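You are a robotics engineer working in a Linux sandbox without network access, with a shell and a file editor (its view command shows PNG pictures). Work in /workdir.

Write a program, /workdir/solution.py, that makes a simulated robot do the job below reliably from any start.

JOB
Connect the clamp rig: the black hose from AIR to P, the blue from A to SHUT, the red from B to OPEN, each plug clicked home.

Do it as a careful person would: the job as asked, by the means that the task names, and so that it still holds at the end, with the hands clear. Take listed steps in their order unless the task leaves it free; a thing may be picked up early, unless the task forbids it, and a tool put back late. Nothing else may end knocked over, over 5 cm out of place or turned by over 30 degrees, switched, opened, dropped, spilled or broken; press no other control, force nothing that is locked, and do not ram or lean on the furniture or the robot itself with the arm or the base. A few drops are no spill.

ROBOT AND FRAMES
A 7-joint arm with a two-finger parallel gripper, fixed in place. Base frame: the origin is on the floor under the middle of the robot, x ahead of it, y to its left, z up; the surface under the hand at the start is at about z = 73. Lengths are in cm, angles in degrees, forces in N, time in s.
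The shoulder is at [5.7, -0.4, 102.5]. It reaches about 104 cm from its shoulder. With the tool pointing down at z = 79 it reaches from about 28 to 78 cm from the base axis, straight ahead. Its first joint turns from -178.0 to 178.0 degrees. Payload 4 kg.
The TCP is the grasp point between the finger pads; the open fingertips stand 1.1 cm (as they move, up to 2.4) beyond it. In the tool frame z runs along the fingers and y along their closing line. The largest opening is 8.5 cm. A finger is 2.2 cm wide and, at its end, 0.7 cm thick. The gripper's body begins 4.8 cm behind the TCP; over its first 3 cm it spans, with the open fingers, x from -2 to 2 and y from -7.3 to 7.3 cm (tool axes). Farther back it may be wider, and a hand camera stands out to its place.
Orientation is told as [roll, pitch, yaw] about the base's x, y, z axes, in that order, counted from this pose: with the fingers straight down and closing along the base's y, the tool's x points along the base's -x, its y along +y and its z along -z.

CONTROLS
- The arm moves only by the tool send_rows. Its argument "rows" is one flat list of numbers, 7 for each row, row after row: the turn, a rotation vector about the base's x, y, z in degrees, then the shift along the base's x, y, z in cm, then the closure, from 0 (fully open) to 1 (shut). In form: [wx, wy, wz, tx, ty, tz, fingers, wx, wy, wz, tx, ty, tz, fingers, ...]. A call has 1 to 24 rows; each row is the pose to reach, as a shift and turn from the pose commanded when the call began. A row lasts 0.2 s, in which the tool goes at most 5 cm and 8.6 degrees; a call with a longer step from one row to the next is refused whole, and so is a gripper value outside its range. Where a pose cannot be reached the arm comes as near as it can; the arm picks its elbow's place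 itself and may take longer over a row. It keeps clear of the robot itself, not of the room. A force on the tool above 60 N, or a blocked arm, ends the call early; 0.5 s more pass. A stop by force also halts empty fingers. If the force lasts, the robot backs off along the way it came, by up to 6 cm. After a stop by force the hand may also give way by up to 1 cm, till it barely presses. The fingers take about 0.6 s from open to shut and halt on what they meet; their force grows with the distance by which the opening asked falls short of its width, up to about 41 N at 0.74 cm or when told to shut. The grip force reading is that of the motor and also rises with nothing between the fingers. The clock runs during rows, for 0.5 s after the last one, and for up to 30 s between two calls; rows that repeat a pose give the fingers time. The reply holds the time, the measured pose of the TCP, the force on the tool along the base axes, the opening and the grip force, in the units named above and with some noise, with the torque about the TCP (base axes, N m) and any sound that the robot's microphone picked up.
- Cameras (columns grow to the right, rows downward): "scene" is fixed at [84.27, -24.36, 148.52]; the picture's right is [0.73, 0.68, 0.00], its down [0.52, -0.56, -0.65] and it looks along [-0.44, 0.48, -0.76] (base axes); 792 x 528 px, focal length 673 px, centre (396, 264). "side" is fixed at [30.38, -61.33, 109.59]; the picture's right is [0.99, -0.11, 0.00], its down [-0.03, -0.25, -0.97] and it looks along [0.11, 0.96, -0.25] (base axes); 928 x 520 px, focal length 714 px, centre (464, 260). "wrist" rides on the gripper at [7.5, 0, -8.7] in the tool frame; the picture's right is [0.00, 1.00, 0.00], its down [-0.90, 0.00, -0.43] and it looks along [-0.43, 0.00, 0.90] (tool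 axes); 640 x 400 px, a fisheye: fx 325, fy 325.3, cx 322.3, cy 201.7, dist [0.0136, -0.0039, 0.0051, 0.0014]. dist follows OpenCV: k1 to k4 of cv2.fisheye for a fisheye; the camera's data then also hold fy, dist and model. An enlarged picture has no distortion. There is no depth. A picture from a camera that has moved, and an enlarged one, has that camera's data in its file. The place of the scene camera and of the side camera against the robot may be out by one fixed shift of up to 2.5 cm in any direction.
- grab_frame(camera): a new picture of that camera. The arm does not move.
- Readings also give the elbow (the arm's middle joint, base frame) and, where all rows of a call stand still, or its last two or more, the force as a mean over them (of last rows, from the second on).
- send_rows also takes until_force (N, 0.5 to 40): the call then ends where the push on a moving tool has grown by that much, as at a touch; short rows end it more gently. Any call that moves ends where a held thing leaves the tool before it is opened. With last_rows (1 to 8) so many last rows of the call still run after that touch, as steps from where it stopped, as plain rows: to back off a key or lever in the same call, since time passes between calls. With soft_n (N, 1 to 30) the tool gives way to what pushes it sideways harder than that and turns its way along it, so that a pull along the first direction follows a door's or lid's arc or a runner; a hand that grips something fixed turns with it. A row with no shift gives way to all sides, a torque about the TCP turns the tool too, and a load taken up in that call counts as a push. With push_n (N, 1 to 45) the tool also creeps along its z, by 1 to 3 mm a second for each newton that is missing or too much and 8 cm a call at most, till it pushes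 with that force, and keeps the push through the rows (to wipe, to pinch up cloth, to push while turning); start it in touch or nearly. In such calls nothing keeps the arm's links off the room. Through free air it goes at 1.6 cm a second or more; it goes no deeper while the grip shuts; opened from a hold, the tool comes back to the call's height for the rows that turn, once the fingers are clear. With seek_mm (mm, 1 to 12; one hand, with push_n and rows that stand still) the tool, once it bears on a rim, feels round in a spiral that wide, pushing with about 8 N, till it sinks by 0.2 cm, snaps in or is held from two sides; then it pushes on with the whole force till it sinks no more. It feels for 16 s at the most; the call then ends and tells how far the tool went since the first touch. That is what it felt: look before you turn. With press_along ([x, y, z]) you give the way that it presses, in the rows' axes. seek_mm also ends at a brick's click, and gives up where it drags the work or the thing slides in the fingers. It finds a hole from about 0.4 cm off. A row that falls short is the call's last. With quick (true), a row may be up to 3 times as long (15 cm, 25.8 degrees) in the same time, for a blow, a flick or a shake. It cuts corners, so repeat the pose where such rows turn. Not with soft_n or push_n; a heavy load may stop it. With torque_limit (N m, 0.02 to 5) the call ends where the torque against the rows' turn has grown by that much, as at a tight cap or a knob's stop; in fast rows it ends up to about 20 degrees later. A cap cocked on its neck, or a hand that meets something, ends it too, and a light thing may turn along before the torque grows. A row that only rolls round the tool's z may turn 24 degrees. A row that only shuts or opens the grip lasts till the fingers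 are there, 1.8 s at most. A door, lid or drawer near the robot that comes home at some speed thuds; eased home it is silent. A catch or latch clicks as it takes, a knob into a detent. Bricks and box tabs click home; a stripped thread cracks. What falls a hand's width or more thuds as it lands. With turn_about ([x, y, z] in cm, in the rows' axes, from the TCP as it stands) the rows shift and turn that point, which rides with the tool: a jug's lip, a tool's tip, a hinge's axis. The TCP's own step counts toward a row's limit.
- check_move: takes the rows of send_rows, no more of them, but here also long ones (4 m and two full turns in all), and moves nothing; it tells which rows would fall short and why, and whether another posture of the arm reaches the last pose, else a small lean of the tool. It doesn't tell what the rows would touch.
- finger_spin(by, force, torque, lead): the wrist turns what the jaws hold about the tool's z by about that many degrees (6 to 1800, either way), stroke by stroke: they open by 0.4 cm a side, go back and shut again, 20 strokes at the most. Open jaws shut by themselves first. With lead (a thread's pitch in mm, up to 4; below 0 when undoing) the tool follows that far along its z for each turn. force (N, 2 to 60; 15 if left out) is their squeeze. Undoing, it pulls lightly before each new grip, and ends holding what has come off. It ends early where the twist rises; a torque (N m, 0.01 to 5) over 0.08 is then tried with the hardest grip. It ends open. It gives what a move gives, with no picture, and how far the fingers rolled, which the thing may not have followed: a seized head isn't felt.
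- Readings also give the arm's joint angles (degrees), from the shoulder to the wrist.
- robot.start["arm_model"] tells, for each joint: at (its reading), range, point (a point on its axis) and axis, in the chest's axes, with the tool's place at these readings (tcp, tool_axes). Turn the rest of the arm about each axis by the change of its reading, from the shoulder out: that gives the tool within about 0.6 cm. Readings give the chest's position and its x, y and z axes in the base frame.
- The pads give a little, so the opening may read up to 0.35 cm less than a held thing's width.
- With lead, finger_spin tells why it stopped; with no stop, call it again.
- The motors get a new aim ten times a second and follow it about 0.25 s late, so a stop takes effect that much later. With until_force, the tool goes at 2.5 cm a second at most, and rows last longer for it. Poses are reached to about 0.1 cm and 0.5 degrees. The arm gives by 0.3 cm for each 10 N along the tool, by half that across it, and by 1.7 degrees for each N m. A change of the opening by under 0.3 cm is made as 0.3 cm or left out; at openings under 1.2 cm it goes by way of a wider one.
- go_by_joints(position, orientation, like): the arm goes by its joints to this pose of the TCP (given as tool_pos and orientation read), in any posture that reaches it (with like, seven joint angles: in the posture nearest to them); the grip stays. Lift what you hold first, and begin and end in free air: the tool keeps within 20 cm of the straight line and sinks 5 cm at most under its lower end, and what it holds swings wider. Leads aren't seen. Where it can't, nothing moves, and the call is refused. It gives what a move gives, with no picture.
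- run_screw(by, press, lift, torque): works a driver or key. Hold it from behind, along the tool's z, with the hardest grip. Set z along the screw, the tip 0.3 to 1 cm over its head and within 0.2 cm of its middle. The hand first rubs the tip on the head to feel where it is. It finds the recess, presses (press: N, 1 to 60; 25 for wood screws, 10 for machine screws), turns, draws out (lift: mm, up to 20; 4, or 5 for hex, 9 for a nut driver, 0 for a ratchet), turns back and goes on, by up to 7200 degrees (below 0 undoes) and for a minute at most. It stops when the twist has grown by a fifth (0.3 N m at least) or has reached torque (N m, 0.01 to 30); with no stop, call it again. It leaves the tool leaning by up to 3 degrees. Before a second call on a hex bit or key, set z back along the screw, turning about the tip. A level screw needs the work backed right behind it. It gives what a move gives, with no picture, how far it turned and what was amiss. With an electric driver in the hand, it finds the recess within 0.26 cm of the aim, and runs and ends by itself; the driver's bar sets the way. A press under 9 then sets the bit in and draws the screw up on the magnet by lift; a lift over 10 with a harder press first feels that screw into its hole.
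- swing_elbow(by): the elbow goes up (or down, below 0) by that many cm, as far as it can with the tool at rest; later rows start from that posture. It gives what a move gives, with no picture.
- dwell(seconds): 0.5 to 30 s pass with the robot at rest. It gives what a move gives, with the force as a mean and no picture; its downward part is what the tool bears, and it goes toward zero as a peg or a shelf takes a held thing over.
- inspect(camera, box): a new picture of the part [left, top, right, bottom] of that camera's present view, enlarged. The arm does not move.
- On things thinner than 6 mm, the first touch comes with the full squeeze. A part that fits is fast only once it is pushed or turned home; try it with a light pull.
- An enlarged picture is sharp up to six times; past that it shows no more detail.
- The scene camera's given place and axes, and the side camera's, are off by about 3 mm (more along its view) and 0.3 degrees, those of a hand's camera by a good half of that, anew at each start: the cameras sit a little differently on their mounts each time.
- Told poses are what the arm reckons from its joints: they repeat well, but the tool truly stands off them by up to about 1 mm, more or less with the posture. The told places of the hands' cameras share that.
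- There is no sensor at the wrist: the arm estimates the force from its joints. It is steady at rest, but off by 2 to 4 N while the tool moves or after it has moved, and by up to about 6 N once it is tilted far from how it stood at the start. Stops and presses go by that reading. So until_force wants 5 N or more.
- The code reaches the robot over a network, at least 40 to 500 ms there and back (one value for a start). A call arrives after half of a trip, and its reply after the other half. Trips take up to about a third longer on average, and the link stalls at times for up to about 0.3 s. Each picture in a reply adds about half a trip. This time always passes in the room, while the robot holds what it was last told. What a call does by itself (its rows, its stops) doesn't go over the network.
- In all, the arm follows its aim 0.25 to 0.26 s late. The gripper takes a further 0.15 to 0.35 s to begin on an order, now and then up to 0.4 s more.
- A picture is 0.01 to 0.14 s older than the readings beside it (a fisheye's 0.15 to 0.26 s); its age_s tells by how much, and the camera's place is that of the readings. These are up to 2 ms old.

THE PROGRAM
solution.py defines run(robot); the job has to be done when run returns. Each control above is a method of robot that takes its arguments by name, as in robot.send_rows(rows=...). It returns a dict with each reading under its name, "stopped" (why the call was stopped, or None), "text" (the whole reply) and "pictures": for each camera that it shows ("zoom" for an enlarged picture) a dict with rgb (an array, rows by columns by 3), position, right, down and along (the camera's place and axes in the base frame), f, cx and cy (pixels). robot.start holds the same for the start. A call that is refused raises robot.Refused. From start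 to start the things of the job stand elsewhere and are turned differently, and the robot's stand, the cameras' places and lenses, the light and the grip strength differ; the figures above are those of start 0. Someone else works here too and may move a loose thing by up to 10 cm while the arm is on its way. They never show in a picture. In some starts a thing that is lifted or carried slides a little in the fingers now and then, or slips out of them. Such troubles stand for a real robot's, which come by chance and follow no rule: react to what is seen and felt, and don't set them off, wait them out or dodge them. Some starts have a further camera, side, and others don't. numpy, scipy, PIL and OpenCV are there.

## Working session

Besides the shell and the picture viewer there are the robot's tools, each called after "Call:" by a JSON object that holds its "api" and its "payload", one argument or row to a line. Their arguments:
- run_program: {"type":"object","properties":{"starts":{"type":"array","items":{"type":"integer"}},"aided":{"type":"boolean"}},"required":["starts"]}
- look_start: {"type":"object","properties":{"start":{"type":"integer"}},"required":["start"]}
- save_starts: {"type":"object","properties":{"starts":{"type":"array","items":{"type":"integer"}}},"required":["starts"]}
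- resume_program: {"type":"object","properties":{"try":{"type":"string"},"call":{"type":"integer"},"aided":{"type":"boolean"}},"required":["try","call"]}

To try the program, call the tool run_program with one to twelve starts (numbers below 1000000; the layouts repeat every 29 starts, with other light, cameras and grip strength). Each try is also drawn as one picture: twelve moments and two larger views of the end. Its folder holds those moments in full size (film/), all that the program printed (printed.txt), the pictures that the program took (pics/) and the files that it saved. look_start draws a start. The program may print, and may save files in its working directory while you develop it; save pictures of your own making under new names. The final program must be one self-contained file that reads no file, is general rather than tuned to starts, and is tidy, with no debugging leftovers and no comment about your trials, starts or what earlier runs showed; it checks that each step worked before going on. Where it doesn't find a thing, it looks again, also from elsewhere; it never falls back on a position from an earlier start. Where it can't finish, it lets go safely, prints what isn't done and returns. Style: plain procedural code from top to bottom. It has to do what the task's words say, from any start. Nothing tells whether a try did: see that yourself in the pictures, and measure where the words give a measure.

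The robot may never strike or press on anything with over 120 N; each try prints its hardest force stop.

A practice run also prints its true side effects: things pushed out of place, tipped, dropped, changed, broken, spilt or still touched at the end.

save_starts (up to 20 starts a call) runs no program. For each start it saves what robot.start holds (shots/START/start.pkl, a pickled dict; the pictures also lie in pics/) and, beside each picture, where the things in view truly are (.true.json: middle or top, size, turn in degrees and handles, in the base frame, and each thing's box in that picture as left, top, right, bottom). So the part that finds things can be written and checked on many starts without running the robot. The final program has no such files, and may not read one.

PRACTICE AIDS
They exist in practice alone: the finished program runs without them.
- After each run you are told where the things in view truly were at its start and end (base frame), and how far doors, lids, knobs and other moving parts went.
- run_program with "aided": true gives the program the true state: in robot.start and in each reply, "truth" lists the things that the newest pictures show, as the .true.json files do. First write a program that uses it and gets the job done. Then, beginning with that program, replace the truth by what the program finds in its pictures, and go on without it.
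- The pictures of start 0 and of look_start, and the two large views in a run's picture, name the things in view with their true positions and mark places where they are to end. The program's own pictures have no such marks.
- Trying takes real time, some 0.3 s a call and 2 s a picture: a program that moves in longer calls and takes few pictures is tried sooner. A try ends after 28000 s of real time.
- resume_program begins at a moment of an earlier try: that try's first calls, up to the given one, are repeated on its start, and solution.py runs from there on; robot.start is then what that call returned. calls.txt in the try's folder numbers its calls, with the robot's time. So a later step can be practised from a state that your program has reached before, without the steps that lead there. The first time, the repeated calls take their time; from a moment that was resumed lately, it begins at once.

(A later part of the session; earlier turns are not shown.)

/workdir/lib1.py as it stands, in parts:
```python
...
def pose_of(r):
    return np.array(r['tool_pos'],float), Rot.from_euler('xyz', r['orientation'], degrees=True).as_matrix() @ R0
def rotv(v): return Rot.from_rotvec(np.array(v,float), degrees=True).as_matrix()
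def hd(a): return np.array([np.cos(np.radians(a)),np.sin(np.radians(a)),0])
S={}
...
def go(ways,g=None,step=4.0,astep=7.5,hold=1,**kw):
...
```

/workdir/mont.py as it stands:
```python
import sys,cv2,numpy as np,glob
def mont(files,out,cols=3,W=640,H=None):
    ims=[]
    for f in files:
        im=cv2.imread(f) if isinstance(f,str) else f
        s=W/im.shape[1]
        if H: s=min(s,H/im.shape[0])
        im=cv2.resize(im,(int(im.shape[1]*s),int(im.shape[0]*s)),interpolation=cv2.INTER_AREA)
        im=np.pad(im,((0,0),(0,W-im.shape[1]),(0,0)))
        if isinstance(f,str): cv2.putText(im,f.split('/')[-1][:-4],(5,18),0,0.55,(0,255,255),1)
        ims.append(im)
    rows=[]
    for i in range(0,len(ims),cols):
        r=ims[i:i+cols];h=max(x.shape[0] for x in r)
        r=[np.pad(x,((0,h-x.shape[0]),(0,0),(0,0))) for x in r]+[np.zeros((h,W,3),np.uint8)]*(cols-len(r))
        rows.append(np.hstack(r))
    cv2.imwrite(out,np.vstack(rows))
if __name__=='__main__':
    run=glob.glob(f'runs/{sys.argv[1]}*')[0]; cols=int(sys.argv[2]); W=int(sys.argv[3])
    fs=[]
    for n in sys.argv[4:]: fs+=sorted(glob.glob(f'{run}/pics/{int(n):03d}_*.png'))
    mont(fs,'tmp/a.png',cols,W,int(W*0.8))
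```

```bash
cd /workdir; cat runs/009_start0/printed.txt | cut -c1-260; cat runs/008_start0/printed.txt | cut -c1-260; cat runs/007_start0/printed.txt | cut -c1-260; cat runs/006_start0/printed.txt | cut -c1-260
```

```text
   TRUTH 9.1 black [([49.9, 23.2, 73.9], [-23.4, -8.1, 0.9], -83.0, 98), ([49.4, 18.9, 73.7], [-19.1, -7.4, 0.7], -95.0, 90)]
   TRUTH 11.5 black [([49.9, 23.2, 73.9], [-23.4, -8.1, 0.9], -83.0, 98), ([49.4, 18.9, 73.7], [-19.1, -7.4, 0.7], -95.0, 90)]
   TRUTH 13.4 black [([49.9, 23.2, 73.9], [-23.4, -8.1, 0.9], -83.0, 98), ([49.4, 18.9, 73.7], [-19.1, -7.4, 0.7], -95.0, 90)]
t=17.5 p=[48.16, 18.96, 77.67] o=[0.5, 44.9, 175.3] F=[-0.8, 1.3, -2.6] w=3.0 q=[90.0, 71.5, 67.4, 137.2, 35.5, -34.8, -104.2] stop=None  
t=19.2 p=[48.27, 19.03, 75.6] o=[-0.4, 44.9, 174.6] F=[0.6, 1.5, -0.3] w=3.0 q=[89.1, 75.2, 65.3, 136.7, 31.8, -37.1, -104.4] stop=None  
t=20.2 p=[48.21, 18.98, 75.69] o=[0.0, 45.2, 175.4] F=[-0.2, 1.5, -0.5] w=1.36 q=[89.5, 75.7, 65.7, 137.1, 31.4, -37.8, -103.8] stop=None  
t=29.2 p=[53.07, 10.28, 111.94] o=[0.1, -45.1, -86.0] F=[1.7, -0.1, -2.6] w=1.36 q=[40.6, 35.4, 11.1, 60.4, 34.4, 104.7, 66.8] stop=None  
   TRUTH 29.2 black [([44.8, 7.7, 99.0], [-7.1, -8.7, 26.0], -35.0, 13), ([53.2, 8.3, 110.7], [-10.0, -0.8, 37.7], -29.0, 1)]
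   TRUTH 31.8 black [([45.9, 5.9, 77.9], [-5.7, -7.1, 4.9], -31.0, 10), ([53.1, 8.3, 89.2], [-9.9, -0.9, 16.2], -29.0, 1)]
corr [0.08 0.   0.05]
   TRUTH 33.8 black [([46.7, 6.0, 76.4], [-6.0, -6.4, 3.4], -31.0, 13), ([53.3, 8.3, 82.3], [-10.0, -0.7, 9.3], -29.0, 1)]
AIR t=37.8 p=[53.11, 10.23, 81.23] o=[0.0, -45.9, -86.3] F=[-2.4, 1.2, 20.7] w=1.36 q=[40.8, 56.1, 10.1, 82.0, 32.2, 71.1, 41.8] stop=None snap 
t=41.1 p=[52.69, 15.82, 98.35] o=[-0.1, -44.8, -85.8] F=[0.2, 1.5, 0.6] w=3.24 q=[43.7, 44.8, 8.2, 67.8, 30.8, 94.1, 52.5] stop=None  
   TRUTH 41.1 black [([46.9, 6.1, 76.4], [-6.1, -6.2, 3.4], -31.0, 13), ([53.2, 8.3, 80.0], [-10.0, -0.8, 7.0], -30.0, 0)]
   TRUTH 41.1 black [([46.9, 6.1, 76.4], [-6.1, -6.2, 3.4], -31.0, 13), ([53.2, 8.3, 80.0], [-10.0, -0.8, 7.0], -30.0, 0)]
   TRUTH 43.4 black [([46.9, 6.1, 76.4], [-6.1, -6.2, 3.4], -31.0, 13), ([53.2, 8.3, 80.0], [-10.0, -0.8, 7.0], -30.0, 0)]
   TRUTH 45.8 black [([46.9, 6.1, 76.4], [-6.1, -6.2, 3.4], -31.0, 13), ([53.2, 8.3, 80.0], [-10.0, -0.8, 7.0], -30.0, 0)]
   TRUTH 47.9 black [([46.9, 6.1, 76.4], [-6.1, -6.2, 3.4], -31.0, 13), ([53.2, 8.3, 80.0], [-10.0, -0.8, 7.0], -30.0, 0)]
t=50.7 p=[46.64, 9.72, 82.24] o=[0.1, -31.9, -85.6] F=[-0.1, 0.7, 0.2] w=3.2 q=[42.4, 42.6, 13.9, 101.2, 23.5, 54.4, 46.8] stop=None  
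   TRUTH 50.7 black [([46.9, 6.1, 76.4], [-6.1, -6.2, 3.4], -31.0, 13), ([53.2, 8.3, 80.0], [-10.0, -0.8, 7.0], -30.0, 0)]
t=52.5 p=[46.81, 7.1, 78.01] o=[0.1, -31.9, -86.2] F=[2.1, -1.0, 0.7] w=3.2 q=[40.2, 46.8, 14.8, 104.3, 25.1, 46.8, 45.2] stop=None  
t=54.0 p=[46.53, 7.12, 78.16] o=[-0.3, -32.0, -86.2] F=[-4.2, -0.4, 2.0] w=1.4 q=[40.1, 46.7, 14.6, 104.2, 24.8, 47.5, 45.3] stop=None  
   TRUTH 54.0 black [([46.6, 6.1, 76.4], [-6.0, -6.5, 3.4], -32.0, 12), ([53.2, 8.3, 80.0], [-10.0, -0.8, 7.0], -30.0, 0)]
t=55.8 p=[47.15, 7.1, 89.92] o=[-0.1, -32.1, -85.7] F=[1.5, -0.2, -1.1] w=1.36 q=[40.2, 33.9, 14.8, 99.6, 24.0, 62.8, 53.4] stop=None  
   TRUTH 57.6 black [([47.1, 2.4, 89.0], [-2.6, -5.0, 16.0], -1.0, 12), ([53.2, 8.3, 80.0], [-10.0, -0.8, 7.0], -30.0, 0)]
corr [-0.07  0.05  0.25]
   TRUTH 59.5 black [([47.0, 2.5, 82.2], [-2.7, -5.1, 9.2], -1.0, 12), ([53.2, 8.3, 80.0], [-10.0, -0.8, 7.0], -30.0, 0)]
!! time_s: 62.6
tool_pos: [46.41, 3.41, 82.94]
orientation: [0.0, -32.6, -56.2]
force: [-0.1, -1.4, -0.3]
torque: [0.3, -0.02, 0.21]
width: 1.36
finger_force: 41.5
joint angles: [42.5, 33.6, 18.6, 123.7, 50.0, 29.4, 51.4]
elbow: [23.7, 15.41, 137.39]
joints allow a turn about the tool's z of: [340.0, -140.0]
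chest position: [-0.01, -0.01, 102.48]
chest axes: [[1.0, 0.0, 0.0], [0.0, 1.0, 0.0], [0.0, 0.0, 1.0]]
stopped in row 12: the force on the tool changed by as much as was asked; the commanded pose now lies on the row's line, as far along as the tool got
P t=62.6 p=[46.41, 3.41, 82.94] o=[0.0, -32.6, -56.2] F=[-0.1, -1.4, -0.3] w=1.36 q=[42.5, 33.6, 18.6, 123.7, 50.0, 29.4, 51.4] stop=stopped in row 12: the force on the tool changed by as much as was asked; the commanded pose now lies on the row's line, as far
t=66.1 p=[44.03, 6.84, 102.21] o=[0.1, -31.7, -56.0] F=[0.0, -0.5, -3.6] w=3.24 q=[42.0, 10.6, 8.5, 108.5, 33.6, 65.0, 74.6] stop=None  
   TRUTH 66.1 black [([47.1, 2.6, 81.1], [-2.8, -5.1, 8.1], -28.0, 22), ([53.2, 8.3, 80.0], [-10.0, -0.8, 7.0], -30.0, 0)]
   TRUTH 66.1 black [([47.1, 2.6, 81.1], [-2.8, -5.1, 8.1], -28.0, 22), ([53.2, 8.3, 80.0], [-10.0, -0.8, 7.0], -30.0, 0)]
   TRUTH 71.6 blue [([40.3, 25.8, 73.9], [-23.2, -18.0, 0.9], 102.0, 99), ([40.2, 29.9, 73.7], [-27.2, -19.2, 0.7], 92.0, 90)]
   TRUTH 73.9 blue [([40.3, 25.8, 73.9], [-23.2, -18.0, 0.9], 102.0, 99), ([40.2, 29.9, 73.7], [-27.2, -19.2, 0.7], 92.0, 90)]
   TRUTH 75.7 blue [([40.3, 25.8, 73.9], [-23.2, -18.0, 0.9], 102.0, 99), ([40.2, 29.9, 73.7], [-27.2, -19.2, 0.7], 92.0, 90)]
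t=78.5 p=[41.4, 29.95, 77.65] o=[0.3, 45.0, 2.4] F=[1.9, 0.4, 2.6] w=2.96 q=[25.2, 69.4, -7.3, 55.9, -12.9, 95.5, 155.5] stop=None  
t=80.3 p=[41.36, 29.94, 75.59] o=[0.3, 45.0, 1.9] F=[2.1, -0.3, 1.9] w=2.92 q=[25.0, 71.2, -7.4, 55.9, -12.7, 93.7, 155.7] stop=None  
t=81.7 p=[41.41, 29.94, 75.71] o=[-0.3, 45.0, 1.7] F=[0.5, 0.3, 0.2] w=1.4 q=[25.2, 71.2, -7.3, 55.5, -12.5, 94.2, 155.4] stop=None  
t=96.1 p=[45.86, -4.13, 112.02] o=[-0.4, -45.0, 94.1] F=[-0.2, 0.5, -1.1] w=1.36 q=[-8.4, 28.0, 39.3, 78.0, -47.0, 114.8, -42.8] stop=None  
   TRUTH 96.1 blue [([52.5, -2.3, 98.9], [0.4, 1.5, 25.9], 146.0, 17), ([45.7, -2.0, 111.0], [2.0, -5.1, 38.0], 148.0, 1)]
   TRUTH 98.8 blue [([51.7, 1.0, 77.5], [-2.5, -0.2, 4.5], 154.0, 12), ([45.7, -2.0, 89.3], [2.0, -5.1, 16.3], 148.0, 1)]
corr [ 0.   -0.16 -0.05]
   TRUTH 100.7 blue [([51.3, 0.4, 76.4], [-1.9, -0.4, 3.4], 153.0, 16), ([45.6, -2.1, 82.4], [2.1, -5.2, 9.4], 148.0, 1)]
A t=104.7 p=[45.9, -4.26, 81.05] o=[-0.6, -45.8, 94.4] F=[-2.4, -0.2, 23.1] w=1.36 q=[-15.3, 53.0, 27.8, 98.5, -53.3, 81.9, -13.3] stop=None snap 
t=108.2 p=[46.33, -9.93, 98.26] o=[-0.1, -45.1, 93.9] F=[-0.7, 2.1, -1.8] w=3.24 q=[-18.6, 39.5, 32.4, 84.3, -44.4, 102.5, -27.7] stop=None  
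   TRUTH 108.2 blue [([51.2, 0.4, 76.4], [-1.8, -0.5, 3.4], 153.0, 15), ([45.8, -2.1, 80.0], [2.1, -5.0, 7.0], 148.0, 0)]
   TRUTH 108.2 blue [([51.2, 0.4, 76.4], [-1.8, -0.5, 3.4], 153.0, 15), ([45.8, -2.1, 80.0], [2.1, -5.0, 7.0], 148.0, 0)]
   TRUTH 110.7 blue [([51.2, 0.4, 76.4], [-1.8, -0.5, 3.4], 153.0, 15), ([45.8, -2.1, 80.0], [2.1, -5.0, 7.0], 148.0, 0)]
   TRUTH 113.2 blue [([51.2, 0.4, 76.4], [-1.8, -0.5, 3.4], 153.0, 15), ([45.8, -2.1, 80.0], [2.1, -5.0, 7.0], 148.0, 0)]
   TRUTH 115.3 blue [([51.2, 0.4, 76.4], [-1.8, -0.5, 3.4], 153.0, 15), ([45.8, -2.1, 80.0], [2.1, -5.0, 7.0], 148.0, 0)]
t=118.1 p=[50.88, -3.24, 82.34] o=[0.2, -32.0, 83.7] F=[0.9, 1.8, 1.2] w=3.28 q=[-2.1, 46.3, 35.4, 101.3, -57.7, 71.3, -28.5] stop=None  
   TRUTH 118.1 blue [([51.2, 0.4, 76.4], [-1.8, -0.5, 3.4], 153.0, 15), ([45.8, -2.1, 80.0], [2.1, -5.0, 7.0], 148.0, 0)]
t=120.1 p=[51.26, -0.89, 78.72] o=[1.4, -32.0, 83.5] F=[4.1, -2.1, 17.6] w=3.32 q=[-0.7, 50.1, 32.8, 101.9, -60.7, 67.8, -27.7] stop=None  
t=121.1 p=[51.22, -0.59, 77.97] o=[-0.4, -32.0, 84.5] F=[5.9, -1.3, 12.4] w=1.4 q=[-0.8, 50.2, 32.0, 103.7, -62.7, 65.7, -24.8] stop=None  
   TRUTH 121.1 blue [([51.4, 1.0, 76.1], [-2.5, -0.5, 3.1], 160.0, 33), ([45.6, -1.9, 80.1], [1.9, -5.3, 7.1], 149.0, 9)]
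t=122.9 p=[50.76, -0.38, 89.45] o=[-0.7, -31.9, 84.0] F=[1.7, 3.4, -0.4] w=1.4 q=[3.1, 37.2, 37.5, 101.6, -53.3, 74.2, -37.2] stop=None  
   TRUTH 124.5 blue [([57.2, 1.4, 89.5], [-4.4, 5.0, 16.5], 174.0, 33), ([45.7, -2.1, 80.1], [2.1, -5.1, 7.1], 150.0, 3)]
corr [ 0.01 -0.62  0.35]
   TRUTH 126.5 blue [([57.1, 0.8, 82.8], [-3.8, 5.0, 9.8], 174.0, 33), ([45.7, -2.1, 80.1], [2.1, -5.1, 7.1], 150.0, 2)]
SHUT t=130.6 p=[57.54, -0.76, 82.5] o=[-0.5, -32.5, 99.2] F=[-1.2, 2.1, 20.5] w=1.4 q=[-1.0, 53.9, 31.4, 80.2, -52.2, 80.8, -32.5] stop=None  
t=133.9 p=[58.05, -4.99, 100.77] o=[-0.1, -32.0, 98.9] F=[0.3, 1.9, -0.9] w=3.24 q=[-5.5, 43.8, 34.5, 62.3, -46.1, 102.9, -45.7] stop=None  
   TRUTH 133.9 blue [([57.0, 0.5, 80.8], [-3.5, 5.0, 7.8], 166.0, 44), ([45.8, -2.1, 80.2], [2.1, -5.0, 7.2], 150.0, 2)]
   TRUTH 133.9 blue [([57.0, 0.5, 80.8], [-3.5, 5.0, 7.8], 166.0, 44), ([45.8, -2.1, 80.2], [2.1, -5.0, 7.2], 150.0, 2)]
   TRUTH 146.9 red [([38.8, 33.4, 73.9], [-30.1, -21.5, 0.9], 122.0, 98), ([37.4, 37.5, 73.7], [-33.7, -24.0, 0.7], 110.0, 90)]
   TRUTH 149.4 red [([38.8, 33.4, 73.9], [-30.1, -21.5, 0.9], 122.0, 98), ([37.4, 37.5, 73.7], [-33.7, -24.0, 0.7], 110.0, 90)]
   TRUTH 151.2 red [([38.8, 33.4, 73.9], [-30.1, -21.5, 0.9], 122.0, 98), ([37.4, 37.5, 73.7], [-33.7, -24.0, 0.7], 110.0, 90)]
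t=154.1 p=[38.53, 37.92, 77.65] o=[-0.3, 44.9, 19.9] F=[3.4, -1.3, 0.6] w=3.0 q=[35.5, 78.4, -19.6, 35.8, 0.7, 108.3, 153.0] stop=None  
t=155.9 p=[38.54, 37.87, 75.67] o=[0.3, 45.2, 20.3] F=[0.5, 0.9, 0.4] w=3.0 q=[35.4, 80.3, -19.6, 35.1, 0.9, 107.2, 153.8] stop=None  
t=156.8 p=[38.46, 37.95, 75.67] o=[0.3, 45.2, 20.3] F=[0.8, 1.0, 0.1] w=1.4 q=[35.5, 80.3, -19.6, 35.2, 0.9, 107.2, 153.7] stop=None  
!! time_s: 158.4
tool_pos: [38.53, 37.85, 89.29]
orientation: [-0.2, 44.7, 19.3]
force: [1.3, 0.6, 0.5]
torque: [-0.02, 0.09, -0.13]
width: 1.4
finger_force: 41.4
joint angles: [35.5, 69.3, -19.5, 34.3, -2.5, 117.8, 149.6]
elbow: [38.29, 22.29, 117.49]
out of reach, approached as far as the arm can: row 5 (row 5: joint 6 at its end (1 is at the shoulder); short by 3.1 cm and 0.0 degrees)
joints allow a turn about the tool's z of: [330.0, -30.0]
chest position: [-0.01, -0.01, 102.48]
chest axes: [[1.0, 0.0, 0.0], [0.0, 1.0, 0.0], [0.0, 0.0, 1.0]]
t=158.4 p=[38.53, 37.85, 89.29] o=[-0.2, 44.7, 19.3] F=[1.3, 0.6, 0.5] w=1.4 q=[35.5, 69.3, -19.5, 34.3, -2.5, 117.8, 149.6] stop=None  SHORT
   TRUTH 158.4 red [([38.9, 33.0, 74.0], [-29.8, -21.3, 1.0], 121.0, 73), ([37.4, 37.5, 87.3], [-33.7, -24.0, 14.3], 108.0, 90)]
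!! time_s: 162.4
tool_pos: [42.84, -0.62, 90.22]
orientation: [7.0, -30.3, 62.1]
force: [-0.3, 1.1, 1.7]
torque: [-0.29, 0.09, -0.07]
width: 1.4
finger_force: 40.4
joint angles: [-47.2, 108.1, -146.6, 116.5, 75.0, 117.5, 175.2]
elbow: [32.01, -30.59, 89.71]
out of reach, approached as far as the arm can: row 14 (row 14: joint 6, 7 at its end (1 is at the shoulder); short by 2.3 cm and 5.0 degrees)
joints allow a turn about the tool's z of: [360.0, 0.0]
chest position: [-0.01, -0.01, 102.48]
chest axes: [[1.0, 0.0, 0.0], [0.0, 1.0, 0.0], [0.0, 0.0, 1.0]]
   TRUTH 162.4 red [([51.5, 12.5, 75.4], [-13.5, -3.6, 2.4], 158.0, 10), ([43.3, 1.0, 88.6], [-0.2, -8.3, 15.6], 120.0, 17)]
corr [ 1.08 -7.78  0.65]
!! time_s: 163.3
tool_pos: [42.85, -0.59, 90.2]
orientation: [7.1, -30.1, 62.2]
force: [-0.3, 1.1, 1.6]
torque: [-0.28, 0.09, -0.08]
width: 1.4
finger_force: 40.9
joint angles: [-47.1, 108.1, -146.5, 116.4, 75.0, 117.5, 175.2]
elbow: [32.0, -30.63, 89.8]
out of reach, approached as far as the arm can: row 1 (row 1: joint 6, 7 at its end (1 is at the shoulder); short by 1.8 cm and 2.0 degrees)
joints allow a turn about the tool's z of: [360.0, 0.0]
chest position: [-0.01, -0.01, 102.48]
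chest axes: [[1.0, 0.0, 0.0], [0.0, 1.0, 0.0], [0.0, 0.0, 1.0]]
   TRUTH 163.3 red [([51.5, 12.5, 75.4], [-13.5, -3.6, 2.4], 157.0, 10), ([43.3, 1.0, 88.6], [-0.2, -8.3, 15.6], 120.0, 17)]
!! time_s: 164.6
tool_pos: [42.67, -0.76, 90.05]
orientation: [6.9, -30.6, 61.8]
force: [0.0, 0.4, -0.3]
torque: [-0.02, 0.07, -0.05]
width: 1.4
finger_force: 40.6
joint angles: [-47.7, 108.5, -146.7, 117.0, 75.1, 117.3, 175.1]
elbow: [31.69, -30.68, 89.51]
out of reach, approached as far as the arm can: row 3 (row 3: joint 6, 7 at its end (1 is at the shoulder); short by 0.4 cm and 1.0 degrees)
joints allow a turn about the tool's z of: [360.0, 0.0]
chest position: [-0.01, -0.01, 102.48]
chest axes: [[1.0, 0.0, 0.0], [0.0, 1.0, 0.0], [0.0, 0.0, 1.0]]
B t=164.6 p=[42.67, -0.76, 90.05] o=[6.9, -30.6, 61.8] F=[0.0, 0.4, -0.3] w=1.4 q=[-47.7, 108.5, -146.7, 117.0, 75.1, 117.3, 175.1] stop=None  SHORT
!! time_s: 166.7
tool_pos: [42.55, -0.92, 90.94]
orientation: [6.7, -31.0, 62.4]
force: [0.8, 2.2, 0.2]
torque: [-0.17, 0.24, -0.26]
width: 3.24
finger_force: 0.1
joint angles: [-47.7, 107.6, -147.6, 116.5, 73.9, 117.4, 175.3]
elbow: [31.8, -30.88, 90.1]
out of reach, approached as far as the arm can: row 1 (row 1: joint 6, 7 at its end (1 is at the shoulder); short by 2.2 cm and 5.0 degrees)
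joints allow a turn about the tool's z of: [360.0, 0.0]
chest position: [-0.01, -0.01, 102.48]
chest axes: [[1.0, 0.0, 0.0], [0.0, 1.0, 0.0], [0.0, 0.0, 1.0]]
t=166.7 p=[42.55, -0.92, 90.94] o=[6.7, -31.0, 62.4] F=[0.8, 2.2, 0.2] w=3.24 q=[-47.7, 107.6, -147.6, 116.5, 73.9, 117.4, 175.3] stop=None  SHORT
   TRUTH 166.7 red [([49.3, 14.6, 73.8], [-15.0, -6.3, 0.8], 89.0, 85), ([49.1, 10.1, 76.5], [-10.6, -5.2, 3.5], 111.0, 71)]
   TRUTH 166.7 red [([49.3, 14.6, 73.8], [-15.0, -6.3, 0.8], 89.0, 85), ([49.1, 10.1, 76.5], [-10.6, -5.2, 3.5], 111.0, 71)]
!! time_s: 168.3
tool_pos: [42.66, -1.03, 91.1]
orientation: [6.7, -31.0, 62.5]
force: [0.3, 1.3, -0.4]
torque: [-0.07, 0.25, -0.3]
width: 8.48
finger_force: 0.0
joint angles: [-47.8, 107.4, -147.6, 116.1, 73.9, 117.5, 175.5]
elbow: [31.8, -31.0, 90.3]
out of reach, approached as far as the arm can: row 1 (row 1: joint 6, 7 at its end (1 is at the shoulder); short by 3.4 cm and 4.0 degrees)
joints allow a turn about the tool's z of: [360.0, 0.0]
chest position: [-0.01, -0.01, 102.48]
chest axes: [[1.0, 0.0, 0.0], [0.0, 1.0, 0.0], [0.0, 0.0, 1.0]]
   TRUTH 168.3 red [([49.3, 14.6, 73.8], [-15.0, -6.3, 0.8], 89.0, 85), ([49.1, 10.1, 76.5], [-10.6, -5.2, 3.5], 111.0, 71)]
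!! time_s: 169.3
tool_pos: [41.01, -3.14, 93.13]
orientation: [4.7, -24.9, 64.4]
force: [2.9, 2.2, 1.2]
torque: [-0.22, 0.54, -0.04]
width: 8.48
finger_force: 0.0
joint angles: [-50.9, 99.7, -144.0, 115.0, 68.7, 117.4, 175.1]
elbow: [30.89, -33.32, 95.8]
out of reach, approached as far as the arm can: row 2 (row 2: joint 6, 7 at its end (1 is at the shoulder); short by 3.4 cm and 7.0 degrees)
joints allow a turn about the tool's z of: [360.0, 0.0]
chest position: [-0.01, -0.01, 102.48]
chest axes: [[1.0, 0.0, 0.0], [0.0, 1.0, 0.0], [0.0, 0.0, 1.0]]
   TRUTH 169.3 red [([49.3, 14.6, 73.8], [-15.0, -6.3, 0.8], 89.0, 85), ([49.1, 10.1, 76.5], [-10.6, -5.2, 3.5], 111.0, 71)]
!! time_s: 170.1
tool_pos: [40.96, -3.28, 93.26]
orientation: [4.4, -24.2, 64.6]
force: [0.1, 1.1, 1.2]
torque: [-0.11, 0.1, -0.15]
width: 8.48
finger_force: 0.1
joint angles: [-50.8, 99.1, -143.8, 114.9, 68.5, 117.7, 175.0]
elbow: [31.01, -33.28, 96.2]
out of reach, approached as far as the arm can: row 1 (row 1: joint 6, 7 at its end (1 is at the shoulder); short by 3.5 cm and 4.0 degrees)
joints allow a turn about the tool's z of: [360.0, 0.0]
chest position: [-0.01, -0.01, 102.48]
chest axes: [[1.0, 0.0, 0.0], [0.0, 1.0, 0.0], [0.0, 0.0, 1.0]]
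   TRUTH 170.1 red [([49.3, 14.6, 73.8], [-15.0, -6.3, 0.8], 89.0, 85), ([49.1, 10.1, 76.5], [-10.6, -5.2, 3.5], 111.0, 71)]
!! time_s: 171.6
tool_pos: [46.58, 7.48, 92.29]
orientation: [1.2, -30.8, 72.0]
force: [-0.9, -2.2, -3.1]
torque: [0.04, -0.04, -0.09]
width: 3.24
finger_force: 0.0
joint angles: [-32.9, 105.1, -147.5, 114.1, 82.2, 117.4, 175.4]
elbow: [39.3, -23.49, 91.81]
out of reach, approached as far as the arm can: row 4 (row 4: joint 6, 7 at its end (1 is at the shoulder); short by 2.4 cm and 2.0 degrees)
joints allow a turn about the tool's z of: [360.0, 0.0]
chest position: [-0.01, -0.01, 102.48]
chest axes: [[1.0, 0.0001, 0.0], [-0.0001, 1.0, 0.0], [0.0, 0.0, 1.0]]
t=171.6 p=[46.58, 7.48, 92.29] o=[1.2, -30.8, 72.0] F=[-0.9, -2.2, -3.1] w=3.24 q=[-32.9, 105.1, -147.5, 114.1, 82.2, 117.4, 175.4] stop=None  SHORT
   TRUTH 171.6 red [([49.3, 14.6, 73.8], [-15.0, -6.3, 0.8], 89.0, 85), ([49.1, 10.1, 76.5], [-10.6, -5.2, 3.5], 111.0, 71)]
!! time_s: 172.8
tool_pos: [46.65, 8.19, 90.68]
orientation: [1.1, -30.9, 71.6]
force: [0.8, 0.1, 0.9]
torque: [0.02, -0.09, 0.02]
width: 3.24
finger_force: 0.0
joint angles: [-32.1, 107.5, -146.8, 115.7, 84.6, 117.3, 175.2]
elbow: [39.21, -22.88, 90.21]
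out of reach, approached as far as the arm can: row 3 (row 3: joint 6, 7 at its end (1 is at the shoulder); short by 1.0 cm and 1.0 degrees)
joints allow a turn about the tool's z of: [360.0, 0.0]
chest position: [-0.01, -0.01, 102.48]
chest axes: [[1.0, 0.0, 0.0], [0.0, 1.0, 0.0], [0.0, 0.0, 1.0]]
t=172.8 p=[46.65, 8.19, 90.68] o=[1.1, -30.9, 71.6] F=[0.8, 0.1, 0.9] w=3.24 q=[-32.1, 107.5, -146.8, 115.7, 84.6, 117.3, 175.2] stop=None  SHORT
!! time_s: 174.1
tool_pos: [46.69, 8.62, 89.73]
orientation: [1.0, -30.9, 71.6]
force: [0.5, 0.0, 1.4]
torque: [0.11, -0.19, 0.04]
width: 0.16
finger_force: 39.3
joint angles: [-32.0, 108.6, -145.8, 116.5, 85.8, 116.7, 175.5]
elbow: [38.99, -22.58, 89.39]
out of reach, approached as far as the arm can: row 1 (row 1: joint 6, 7 at its end (1 is at the shoulder); short by 2.2 cm and 1.0 degrees)
joints allow a turn about the tool's z of: [360.0, 0.0]
chest position: [-0.01, -0.01, 102.48]
chest axes: [[1.0, 0.0, 0.0], [0.0, 1.0, 0.0], [0.0, 0.0, 1.0]]
t=174.1 p=[46.69, 8.62, 89.73] o=[1.0, -30.9, 71.6] F=[0.5, 0.0, 1.4] w=0.16 q=[-32.0, 108.6, -145.8, 116.5, 85.8, 116.7, 175.5] stop=None  SHORT
   TRUTH 174.1 red [([49.3, 14.6, 73.8], [-15.0, -6.3, 0.8], 89.0, 85), ([49.1, 10.1, 76.5], [-10.6, -5.2, 3.5], 111.0, 71)]
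!! time_s: 175.1
tool_pos: [47.87, 10.95, 89.45]
orientation: [1.0, -31.9, 72.0]
force: [-0.9, -7.6, -6.4]
torque: [0.09, 0.06, 0.07]
width: 0.4
finger_force: 39.0
joint angles: [-27.9, 110.0, -146.9, 115.3, 89.4, 117.2, 175.9]
elbow: [40.28, -20.08, 88.51]
out of reach, approached as far as the arm can: row 2 (row 2: joint 6, 7 at its end (1 is at the shoulder); short by 0.7 cm and 1.0 degrees)
joints allow a turn about the tool's z of: [350.0, 0.0]
chest position: [-0.0, -0.03, 102.48]
chest axes: [[1.0, 0.0, -0.0001], [0.0, 1.0, 0.0002], [0.0001, -0.0002, 1.0]]
t=175.1 p=[47.87, 10.95, 89.45] o=[1.0, -31.9, 72.0] F=[-0.9, -7.6, -6.4] w=0.4 q=[-27.9, 110.0, -146.9, 115.3, 89.4, 117.2, 175.9] stop=None  SHORT
!! time_s: 175.8
tool_pos: [47.88, 10.96, 89.46]
orientation: [1.1, -31.9, 72.0]
force: [-0.8, -7.3, -6.2]
torque: [0.07, 0.07, 0.07]
width: 0.4
finger_force: 38.7
joint angles: [-27.9, 110.0, -147.0, 115.3, 89.4, 117.2, 175.9]
elbow: [40.3, -20.11, 88.4]
out of reach, approached as far as the arm can: row 1 (row 1: joint 6, 7 at its end (1 is at the shoulder); short by 2.6 cm and 1.0 degrees)
joints allow a turn about the tool's z of: [350.0, 0.0]
chest position: [-0.0, -0.03, 102.48]
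chest axes: [[1.0, 0.0, -0.0001], [0.0, 1.0, 0.0002], [0.0001, -0.0002, 1.0]]
Traceback (most recent call last):
  File "solution.py", line 93, in run
    insert(col,s2,R2,G)
    ~~~~~~^^^^^^^^^^^^^
  File "solution.py", line 59, in insert
    r=go([(q+[0,0,8],R)],step=3,hold=2); aim(top,9); r=robot.inspect(camera='wrist',box=[262,215,382,345]);T=truth(r,col)
                                         ~~~^^^^^^^
  File "solution.py", line 55, in aim
    return robot.inspect(camera='wrist',box=box)
           ~~~~~~~~~~~~~^^^^^^^^^^^^^^^^^^^^^^^^
Refused: -61 is not a number from 0 to 400
Traceback (most recent call last):
  File "solution.py", line 73, in run
    go([(np.array([c[0],c[1],98])+V@[off[0],off[1],0],V)],hold=2); truth(aim(c,16),col)
                                                                   ~~~~~^^^^^^^^^^^^^^^
  File "solution.py", line 48, in truth
    print('   TRUTH',r['time_s'],col,[(t['centre'],(rotv([0,0,-Y])@(t['centre']-C)).round(1).tolist(),t['yaw'],t['tilt']) for t in T]); return T
                     ~^^^^^^^^^^
KeyError: 'time_s'
[0.17 0.58 0.  ] sank 0.31 [ 0.01  0.01 -0.31] [-0.1 -0.4  3.7] stopped in row 7: the force on the tool changed by as much as was asked; the commanded pose now lies on the row's line, as far along as the tool got None
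[0.12 0.43 0.  ] sank 0.33 [ 0.02 -0.05 -0.33] [ 0.1 -0.2  2.1] stopped in row 9: the force on the tool changed by as much as was asked; the commanded pose now lies on the row's line, as far along as the tool got None
[-0.12 -0.43 -0.  ] sank 0.33 [-0.05  0.06 -0.33] [-1.1 -0.3  1.2] stopped in row 9: the force on the tool changed by as much as was asked; the commanded pose now lies on the row's line, as far along as the tool got None
[ 0.43 -0.12  0.  ] sank 0.33 [ 0.04 -0.06 -0.33] [ 2.3 -0.2  0.5] stopped in row 9: the force on the tool changed by as much as was asked; the commanded pose now lies on the row's line, as far along as the tool got None
[-0.43  0.12 -0.  ] sank 0.31 [-0.03  0.01 -0.31] [ 0.  -1.6  2.7] stopped in row 8: the force on the tool changed by as much as was asked; the commanded pose now lies on the row's line, as far along as the tool got None
[ 0.34 -0.1   0.  ] sank 0.34 [ 0.04 -0.01 -0.34] [-0.8 -0.4 -1.3] stopped in row 10: the force on the tool changed by as much as was asked; the commanded pose now lies on the row's line, as far along as the tool got None
[-0.34  0.1  -0.  ] sank 0.34 [-0.03  0.05 -0.34] [ 1.3 -1.3  1. ] stopped in row 9: the force on the tool changed by as much as was asked; the commanded pose now lies on the row's line, as far along as the tool got None
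[0.1  0.34 0.  ] sank 0.33 [ 0.01  0.01 -0.33] [1.7 1.7 4.1] stopped in row 7: the force on the tool changed by as much as was asked; the commanded pose now lies on the row's line, as far along as the tool got None
[-0.1  -0.34 -0.  ] sank 0.34 [ 0.01  0.01 -0.34] [-0.5  0.1  2.2] stopped in row 8: the force on the tool changed by as much as was asked; the commanded pose now lies on the row's line, as far along as the tool got None
[ 0.24 -0.07  0.  ] sank 0.91 [-0.1   0.07 -0.91] [-1.9  2.9  3.2] stopped in row 12: the force on the tool changed by as much as was asked; the commanded pose now lies on the row's line, as far along as the tool got None
[-0.24  0.07 -0.  ] sank 0.89 [ 0.21 -0.05 -0.89] [ 2.5 -0.4  6.4] None None
[0.07 0.24 0.  ] sank 0.99 [-0.1  -0.16 -0.99] [-0.4  2.1  0.1] stopped in row 12: the force on the tool changed by as much as was asked; the commanded pose now lies on the row's line, as far along as the tool got None
[-0.07 -0.24 -0.  ] sank 0.92 [ 0.03  0.22 -0.92] [2.6 3.3 3.6] None None
[ 0.14 -0.04  0.  ] sank 0.7 [-0.09  0.02 -0.7 ] [-1.2  1.2  4.6] stopped in row 8: the force on the tool changed by as much as was asked; the commanded pose now lies on the row's line, as far along as the tool got None
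[-0.14  0.04 -0.  ] sank 0.92 [ 0.1  -0.05 -0.92] [-0.8  1.8  2.4] stopped in row 12: the force on the tool changed by as much as was asked; the commanded pose now lies on the row's line, as far along as the tool got None
[ 0. -0.  0.] sank 0.92 [-0.01  0.   -0.92] [0.7 1.7 7. ] None None
    black plug [53.2, 8.2, 81.3] -139.0 1
0.6 t=99.0 p=[55.0, 7.72, 82.19] o=[0.3, -39.7, 163.6] F=[2.8, -0.3, 4.0] T=[0.18, 0.35, -0.24] w=1.36 ff=40.5 q=[ [2.64, -0.29, 3.8] None
0.7 t=100.2 p=[55.0, 7.71, 82.16] o=[0.3, -39.8, 163.7] F=[2.3, -0.1, 5.5] T=[0.16, 0.35, -0.24] w=1.36 ff=40.4 q= [2.33, -0.14, 5.25] None
0.8 t=101.3 p=[55.0, 7.71, 82.15] o=[0.3, -39.8, 163.7] F=[2.2, -0.1, 5.7] T=[0.17, 0.37, -0.24] w=1.36 ff=40.9 q= [2.15, -0.12, 5.66] None
0.9 t=102.5 p=[55.0, 7.73, 81.94] o=[0.3, -39.8, 163.7] F=[1.9, 2.3, 6.1] T=[-0.11, 0.17, -0.03] w=1.36 ff=40.8 q= [1.95, 2.27, 6.16] None
1.0 t=103.6 p=[55.0, 7.73, 81.92] o=[0.3, -39.8, 163.7] F=[1.7, 2.2, 7.3] T=[-0.13, 0.19, -0.03] w=1.36 ff=41.0 q= [1.69, 2.16, 7.22] None
1.1 t=104.8 p=[55.0, 7.71, 81.9] o=[0.3, -39.9, 163.7] F=[1.6, 2.1, 8.8] T=[-0.11, 0.21, -0.03] w=1.36 ff=40.8 q=[ [1.53, 2.1, 8.69] None
1.2 t=105.9 p=[55.0, 7.71, 81.86] o=[0.2, -39.9, 163.7] F=[1.3, 2.0, 10.5] T=[-0.12, 0.24, -0.03] w=1.36 ff=41.3 q [1.29, 1.98, 10.34] None
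1.3 t=107.1 p=[55.0, 7.71, 81.85] o=[0.2, -39.9, 163.7] F=[1.2, 2.0, 10.9] T=[-0.12, 0.27, -0.02] w=1.36 ff=41.1 q [1.16, 1.98, 10.83] None
1.4 t=108.2 p=[55.01, 7.74, 81.79] o=[0.2, -40.0, 163.7] F=[1.0, 1.9, 12.3] T=[-0.09, 0.28, -0.02] w=1.36 ff=40.7  [0.95, 1.91, 12.2] None
1.5 t=109.4 p=[55.02, 7.74, 81.75] o=[0.2, -40.0, 163.7] F=[0.6, 1.7, 14.3] T=[-0.11, 0.33, -0.05] w=1.36 ff=40.8  [0.59, 1.7, 14.22] None
1.6 t=110.5 p=[55.01, 7.73, 81.72] o=[0.2, -40.1, 163.7] F=[0.2, 1.6, 16.1] T=[-0.1, 0.36, -0.03] w=1.36 ff=40.4 q [0.26, 1.62, 15.69] None
1.7 t=111.7 p=[55.01, 7.73, 81.71] o=[0.2, -40.1, 163.8] F=[0.1, 1.6, 16.5] T=[-0.11, 0.38, -0.04] w=1.36 ff=40.8  [0.05, 1.61, 16.44] None
1.8 t=112.8 p=[55.02, 7.73, 81.67] o=[0.2, -40.2, 163.8] F=[-0.2, 1.6, 17.9] T=[-0.1, 0.4, -0.03] w=1.36 ff=41.1 q [-0.23, 1.57, 17.85] None
1.9 t=114.0 p=[54.99, 7.74, 81.3] o=[0.3, -40.0, 163.7] F=[-0.9, 1.3, 13.0] T=[0.01, 0.23, -0.08] w=1.36 ff=40.5 q [-0.71, 1.4, 12.95] snap
2.0 t=115.1 p=[54.99, 7.74, 81.3] o=[0.2, -40.0, 163.7] F=[-0.9, 1.1, 14.4] T=[0.01, 0.25, -0.09] w=1.36 ff=40.4 q [-0.91, 1.18, 14.37] None
    black plug [53.3, 8.3, 80.1] -139.0 1
up [55.06  7.71 81.01] t=116.3 p=[54.99, 7.74, 81.3] o=[0.3, -40.0, 163.7] F=[-0.6, 1.2, 12.7] T=[0.01, 0.22, -0.08] w=1.36 ff=40.5 q [-0.55, 1.25, 12.76] None
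up [55.06  7.71 81.16] t=117.5 p=[54.98, 7.74, 81.3] o=[0.3, -39.9, 163.7] F=[-0.2, 1.4, 9.3] T=[0.02, 0.15, -0.08] w=1.36 ff=40.5 q= [-0.14, 1.43, 9.34] None
up [55.06  7.71 81.31] t=118.7 p=[54.98, 7.74, 81.31] o=[0.3, -39.8, 163.7] F=[0.1, 1.5, 7.6] T=[0.01, 0.13, -0.07] w=1.36 ff=41.1 q= [0.08, 1.52, 7.62] None
up [55.06  7.71 81.46] t=119.8 p=[54.98, 7.75, 81.31] o=[0.3, -39.7, 163.6] F=[0.6, 2.3, 4.4] T=[0.01, 0.07, -0.1] w=1.36 ff=40.7 q=[ [0.6, 2.2, 4.47] None
up [55.06  7.71 81.61] t=121.0 p=[54.97, 7.75, 81.31] o=[0.3, -39.7, 163.6] F=[0.9, 2.4, 2.6] T=[0.0, 0.03, -0.09] w=1.36 ff=40.7 q=[ [0.93, 2.45, 2.67] None
up [55.06  7.71 81.76] t=122.1 p=[54.97, 7.75, 81.31] o=[0.3, -39.6, 163.6] F=[1.6, 2.7, -1.0] T=[0.01, -0.04, -0.12] w=1.36 ff=40.5  [1.6, 2.66, -0.94] None
up [55.06  7.71 81.91] t=123.2 p=[54.96, 7.75, 81.32] o=[0.3, -39.5, 163.5] F=[2.0, 2.8, -2.9] T=[-0.02, -0.09, -0.11] w=1.36 ff=41.1 [2.07, 2.79, -2.82] None
up [55.06  7.71 82.06] t=124.4 p=[54.96, 7.75, 81.32] o=[0.4, -39.4, 163.5] F=[3.0, 3.1, -6.6] T=[-0.02, -0.18, -0.12] w=1.36 ff=41.0 [2.92, 3.05, -6.44] None
up [55.06  7.71 82.21] t=125.6 p=[54.97, 7.75, 81.36] o=[0.4, -39.4, 163.5] F=[2.7, 3.3, -7.4] T=[-0.06, -0.26, -0.14] w=1.36 ff=40.7 [2.72, 3.29, -7.42] None
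up [55.06  7.71 82.36] t=126.7 p=[54.97, 7.76, 81.53] o=[0.3, -39.3, 163.5] F=[3.2, 4.0, -7.2] T=[-0.09, -0.26, -0.12] w=1.36 ff=40.3 [3.22, 3.93, -7.27] None
up [55.06  7.71 82.51] t=127.9 p=[54.98, 7.74, 81.69] o=[0.3, -39.3, 163.5] F=[3.7, 3.0, -7.3] T=[0.06, -0.14, -0.22] w=1.36 ff=41.0  [3.74, 2.96, -7.33] None
    black plug [53.2, 8.3, 80.4] -140.0 0
t=2.4 p=[39.98, 14.98, 89.99] o=[0.1, 0.2, -6.8] F=[2.6, 0.4, -1.4] T=[0.08, 0.43, 0.06] w=3.4 ff=0.1 q=[-14.7, 29.5, -53.5, 111.7, 29.2, 53.6, 119.8] stop=None
t=4.4 p=[39.99, 14.98, 89.99] o=[0.0, 0.2, -6.8] F=[2.5, 0.4, -1.4] T=[0.07, 0.42, 0.08] w=1.32 ff=0.1 q=[-14.7, 29.5, -53.5, 111.7, 29.2, 53.6, 119.8] stop=None
t=8.4 p=[40.03, 15.0, 89.99] o=[-0.1, 0.1, -97.0] F=[2.3, 0.2, 0.4] T=[0.09, 0.41, 0.07] w=1.32 ff=0.0 q=[1.3, 22.4, -29.1, 112.2, 14.1, 48.9, 45.1] stop=None
t=10.6 p=[40.02, 14.98, 90.0] o=[-0.1, 0.1, -97.0] F=[2.3, 0.2, 0.3] T=[0.1, 0.39, 0.08] w=3.4 ff=0.1 q=[1.3, 22.4, -29.1, 112.2, 14.1, 48.9, 45.1] stop=None
t=13.0 p=[40.02, 14.98, 90.0] o=[-0.1, 0.1, -97.0] F=[2.3, 0.1, 0.3] T=[0.1, 0.4, 0.07] w=8.52 ff=0.1 q=[1.3, 22.4, -29.1, 112.2, 14.1, 48.9, 45.1] stop=None
time_s: 24.6
tool_pos: [32.02, 6.94, 75.43]
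orientation: [-0.2, 0.0, -7.2]
force: [0.2, -0.3, 2.6]
torque: [-0.07, -0.05, 0.06]
width: 1.32
finger_force: 0.2
joint angles: [-4.1, 36.8, -25.7, 138.9, 65.6, 16.9, 91.2]
elbow: [30.91, -2.4, 136.28]
joints allow a turn about the tool's z of: [360.0, -100.0]
chest position: [-0.01, -0.01, 102.48]
chest axes: [[1.0, 0.0, 0.0], [0.0, 1.0, 0.0], [0.0, 0.0, 1.0]]
stopped in row 17: the force on the tool changed by as much as was asked; the commanded pose now lies on the row's line, as far along as the tool got
time_s: 25.6
tool_pos: [32.03, 6.96, 75.43]
orientation: [-0.2, -0.1, -7.2]
force: [0.2, 0.0, 2.0]
mean force: [0.14, -0.1, 2.31]
torque: [-0.09, -0.06, 0.06]
width: 1.32
finger_force: 0.1
joint angles: [-4.1, 36.8, -25.7, 138.9, 65.6, 16.9, 91.1]
elbow: [30.91, -2.4, 136.28]
chest position: [-0.01, -0.01, 102.48]
chest axes: [[1.0, 0.0, 0.0], [0.0, 1.0, 0.0], [0.0, 0.0, 1.0]]
t=27.1 p=[31.98, 6.98, 85.45] o=[0.0, 0.1, -7.2] F=[1.1, -0.1, -1.4] T=[0.05, 0.07, -0.11] w=1.32 ff=0.1 q=[-29.2, 24.9, -56.5, 132.7, 34.5, 38.2, 119.7] stop=None
{'stopped': None, 'text': 'would fall short: row 3 (row 3: joint 4 at its end (1 is at the shoulder); short by 6.6 cm and 22.0 degrees; no clear posture reaches the last pose from here; it does with the tool turned by [18.0, -24.0, 0.0] degrees about the base 
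{'stopped': None, 'text': 'would fall short: row 1 (row 1: joint 6, 7 at its end (1 is at the shoulder); short by 0.2 cm and 51.0 degrees; another posture of the arm reaches the last pose)', 'would fall short': 'row 1 (row 1: joint 6, 7 at its end (1 is at the
{'stopped': None, 'text': 'every row is in reach', 'every row is in reach': '', 'pictures': {}}
{'stopped': None, 'text': 'every row is in reach', 'every row is in reach': '', 'pictures': {}}
```

```bash
cd /workdir; cat > body.py <<'EOF'
def run(robot):
    S.update(r=robot,last=robot.start,g=1.0)
    def tr(tag):
        r=robot.inspect(camera='wrist',box=[252,190,392,330])
        t=[t for t in r['truth'] if 'black plug' in t['name'] and t['centre'][2]>78][0]
        print('   ',tag,t['centre'],t.get('yaw'),t.get('tilt')); return t
    p0,R=pose_of(robot.start)
    tip=np.array([53.25,8.28,80.07])
    L=hd(94); v=hd(184)
    for ax,a in ((v,3),(v,6),(v,-6),(L,6),(L,10),(v,12),(v,-12)):
        Q=rotv(ax*a); p=tip+Q@(p0-tip)
        r=go([(p,Q@R)],hold=2)
        r=S['last']=robot.send_rows(rows=[x for i in range(1,8) for x in [0,0,0,0,0,-0.35*i,1]])
        out=[]
        for k in range(8):
            r=S['last']=robot.send_rows(rows=[0,0,0,0,0,-0.25,1])
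            out.append((round(p[2]-r['tool_pos'][2],2),r['force'][2],r.get('heard','')))
            if r.get('heard') or r['force'][2]>42: break
        print(ax.round(1),a,out,r['force'],r['torque'],r['orientation']); tr('in')
        r=S['last']=robot.send_rows(rows=[x for i in range(1,13) for x in [0,0,0,0,0,0.4*i,1]])
        r=go([(p0,R)],hold=2); t=tr('after')
        if t['tilt']>6: break
EOF
cat lib1.py body.py > solution.py
```

```text
(no output)
```

Call:
{"api": "resume_program", "payload": {
  "try": "009_start0",
  "call": 19,
  "aided": true
}}

```text
start 0: the program ran to its end; ended at 105 s after 73 calls; force stops 0; side effects: cr black hose is still touched; picture: runs/011_start0/film.png
truly, at the start (base frame, cm): black hose middle [39.2, 22.1, 73.5]; black plug middle [49.9, 23.2, 73.9], turned -83.0 degrees; black plug middle [49.4, 18.9, 73.7], turned -95.0 degrees; blue hose middle [50.7, 28.1, 73.5]; blue plug middle [40.3, 25.8, 73.9], turned 102.0 degrees; blue plug middle [40.2, 29.9, 73.7], turned 92.0 degrees; red hose middle [48.0, 38.9, 73.5]; red plug middle [38.8, 33.4, 73.9], turned 122.0 degrees; red plug middle [37.4, 37.5, 73.7], turned 110.0 degrees; clamp rig middle [51.2, -1.5, 76.6], turned -106.0 degrees
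truly, at the end (base frame, cm): black hose middle [48.9, 14.1, 84.9]; black plug middle [49.6, 7.5, 75.8], turned -126.0 degrees; black plug middle [54.7, 6.0, 81.0], turned -116.0 degrees; blue hose middle [50.7, 28.1, 73.5]; blue plug middle [40.3, 25.8, 73.9], turned 102.0 degrees; blue plug middle [40.2, 29.9, 73.7], turned 92.0 degrees; red hose middle [48.0, 38.9, 73.5]; red plug middle [38.8, 33.4, 73.9], turned 122.0 degrees; red plug middle [37.4, 37.5, 73.7], turned 110.0 degrees; clamp rig middle [51.2, -1.5, 76.6], turned -106.0 degrees
[-1.  -0.1  0. ] 3 [(np.float64(1.88), 15.3, ''), (np.float64(2.27), 13.9, 'snap')] [-2.5, -0.4, 13.9] [-0.21, 0.12, -0.24] [0.0, -48.6, -86.4]
    in [53.2, 8.3, 80.1] -30.0 2
    after [53.3, 8.4, 82.3] -29.0 2
[-1.  -0.1  0. ] 6 [(np.float64(1.68), 20.4, ''), (np.float64(1.72), 23.6, ''), (np.float64(2.44), 16.9, 'snap')] [-3.0, 0.5, 16.9] [-0.95, 0.01, 0.14] [-0.1, -52.1, -86.5]
    in [53.2, 8.3, 80.1] -30.0 2
    after [53.3, 8.4, 82.5] -30.0 6
[-1.  -0.1  0. ] -6 [(np.float64(1.81), 19.5, ''), (np.float64(1.82), 25.3, ''), (np.float64(1.94), 27.7, ''), (np.float64(2.25), 26.2, ''), (np.float64(2.5), 25.9, ''), (np.float64(2.76), 24.5, ''), (np.float64(2.8), 27.3, ''), (np.float64(2.82), 31.8, '')] [-8.1, 1.9, 31.8] [-0.71, 0.21, -0.14] [0.4, -40.1, -86.6]
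    in [53.3, 8.1, 80.6] -30.0 6
    after [53.3, 8.4, 83.4] -30.0 2
[-0.1  1.   0. ] 6 [(np.float64(2.22), 8.0, ''), (np.float64(2.23), 13.4, ''), (np.float64(2.6), 12.0, ''), (np.float64(2.72), 15.3, ''), (np.float64(2.73), 19.3, ''), (np.float64(2.74), 24.7, ''), (np.float64(2.75), 28.7, ''), (np.float64(2.84), 31.4, '')] [-9.3, -1.1, 31.4] [-0.4, 0.27, -0.16] [-8.4, -45.7, -80.6]
    in [53.5, 8.3, 80.7] -30.0 7
    after [53.4, 8.4, 83.5] -30.0 1
[-0.1  1.   0. ] 10 [(np.float64(2.29), 6.9, ''), (np.float64(2.29), 10.8, ''), (np.float64(2.3), 16.0, ''), (np.float64(2.31), 19.9, ''), (np.float64(2.33), 23.9, ''), (np.float64(2.46), 27.9, ''), (np.float64(2.54), 32.2, ''), (np.float64(2.55), 37.1, '')] [-7.2, -0.2, 37.1] [-0.66, 0.17, 0.1] [-14.6, -45.9, -76.2]
    in [54.0, 8.3, 81.2] -30.0 13
    after [53.3, 8.3, 83.7] -28.0 6
[-1.  -0.1  0. ] 12 [(np.float64(2.44), 7.6, ''), (np.float64(2.45), 11.6, ''), (np.float64(2.46), 17.0, ''), (np.float64(2.47), 20.7, ''), (np.float64(2.48), 26.1, ''), (np.float64(2.61), 27.2, ''), (np.float64(3.23), 20.2, ''), (np.float64(3.24), 25.9, '')] [-5.4, 6.1, 25.9] [-0.34, 0.01, 0.14] [0.5, -57.9, -86.4]
    in [53.3, 10.1, 80.8] -37.0 37
    after [54.7, 6.0, 81.0] -117.0 47
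```

```bash
cd /workdir; python3 mont.py 009 3 520 5 7 10 60 62 120; cp tmp/a.png tmp/b.png; python3 mont.py 009 3 520 21 22 24 46 47 50
```

```text
(no output)
```

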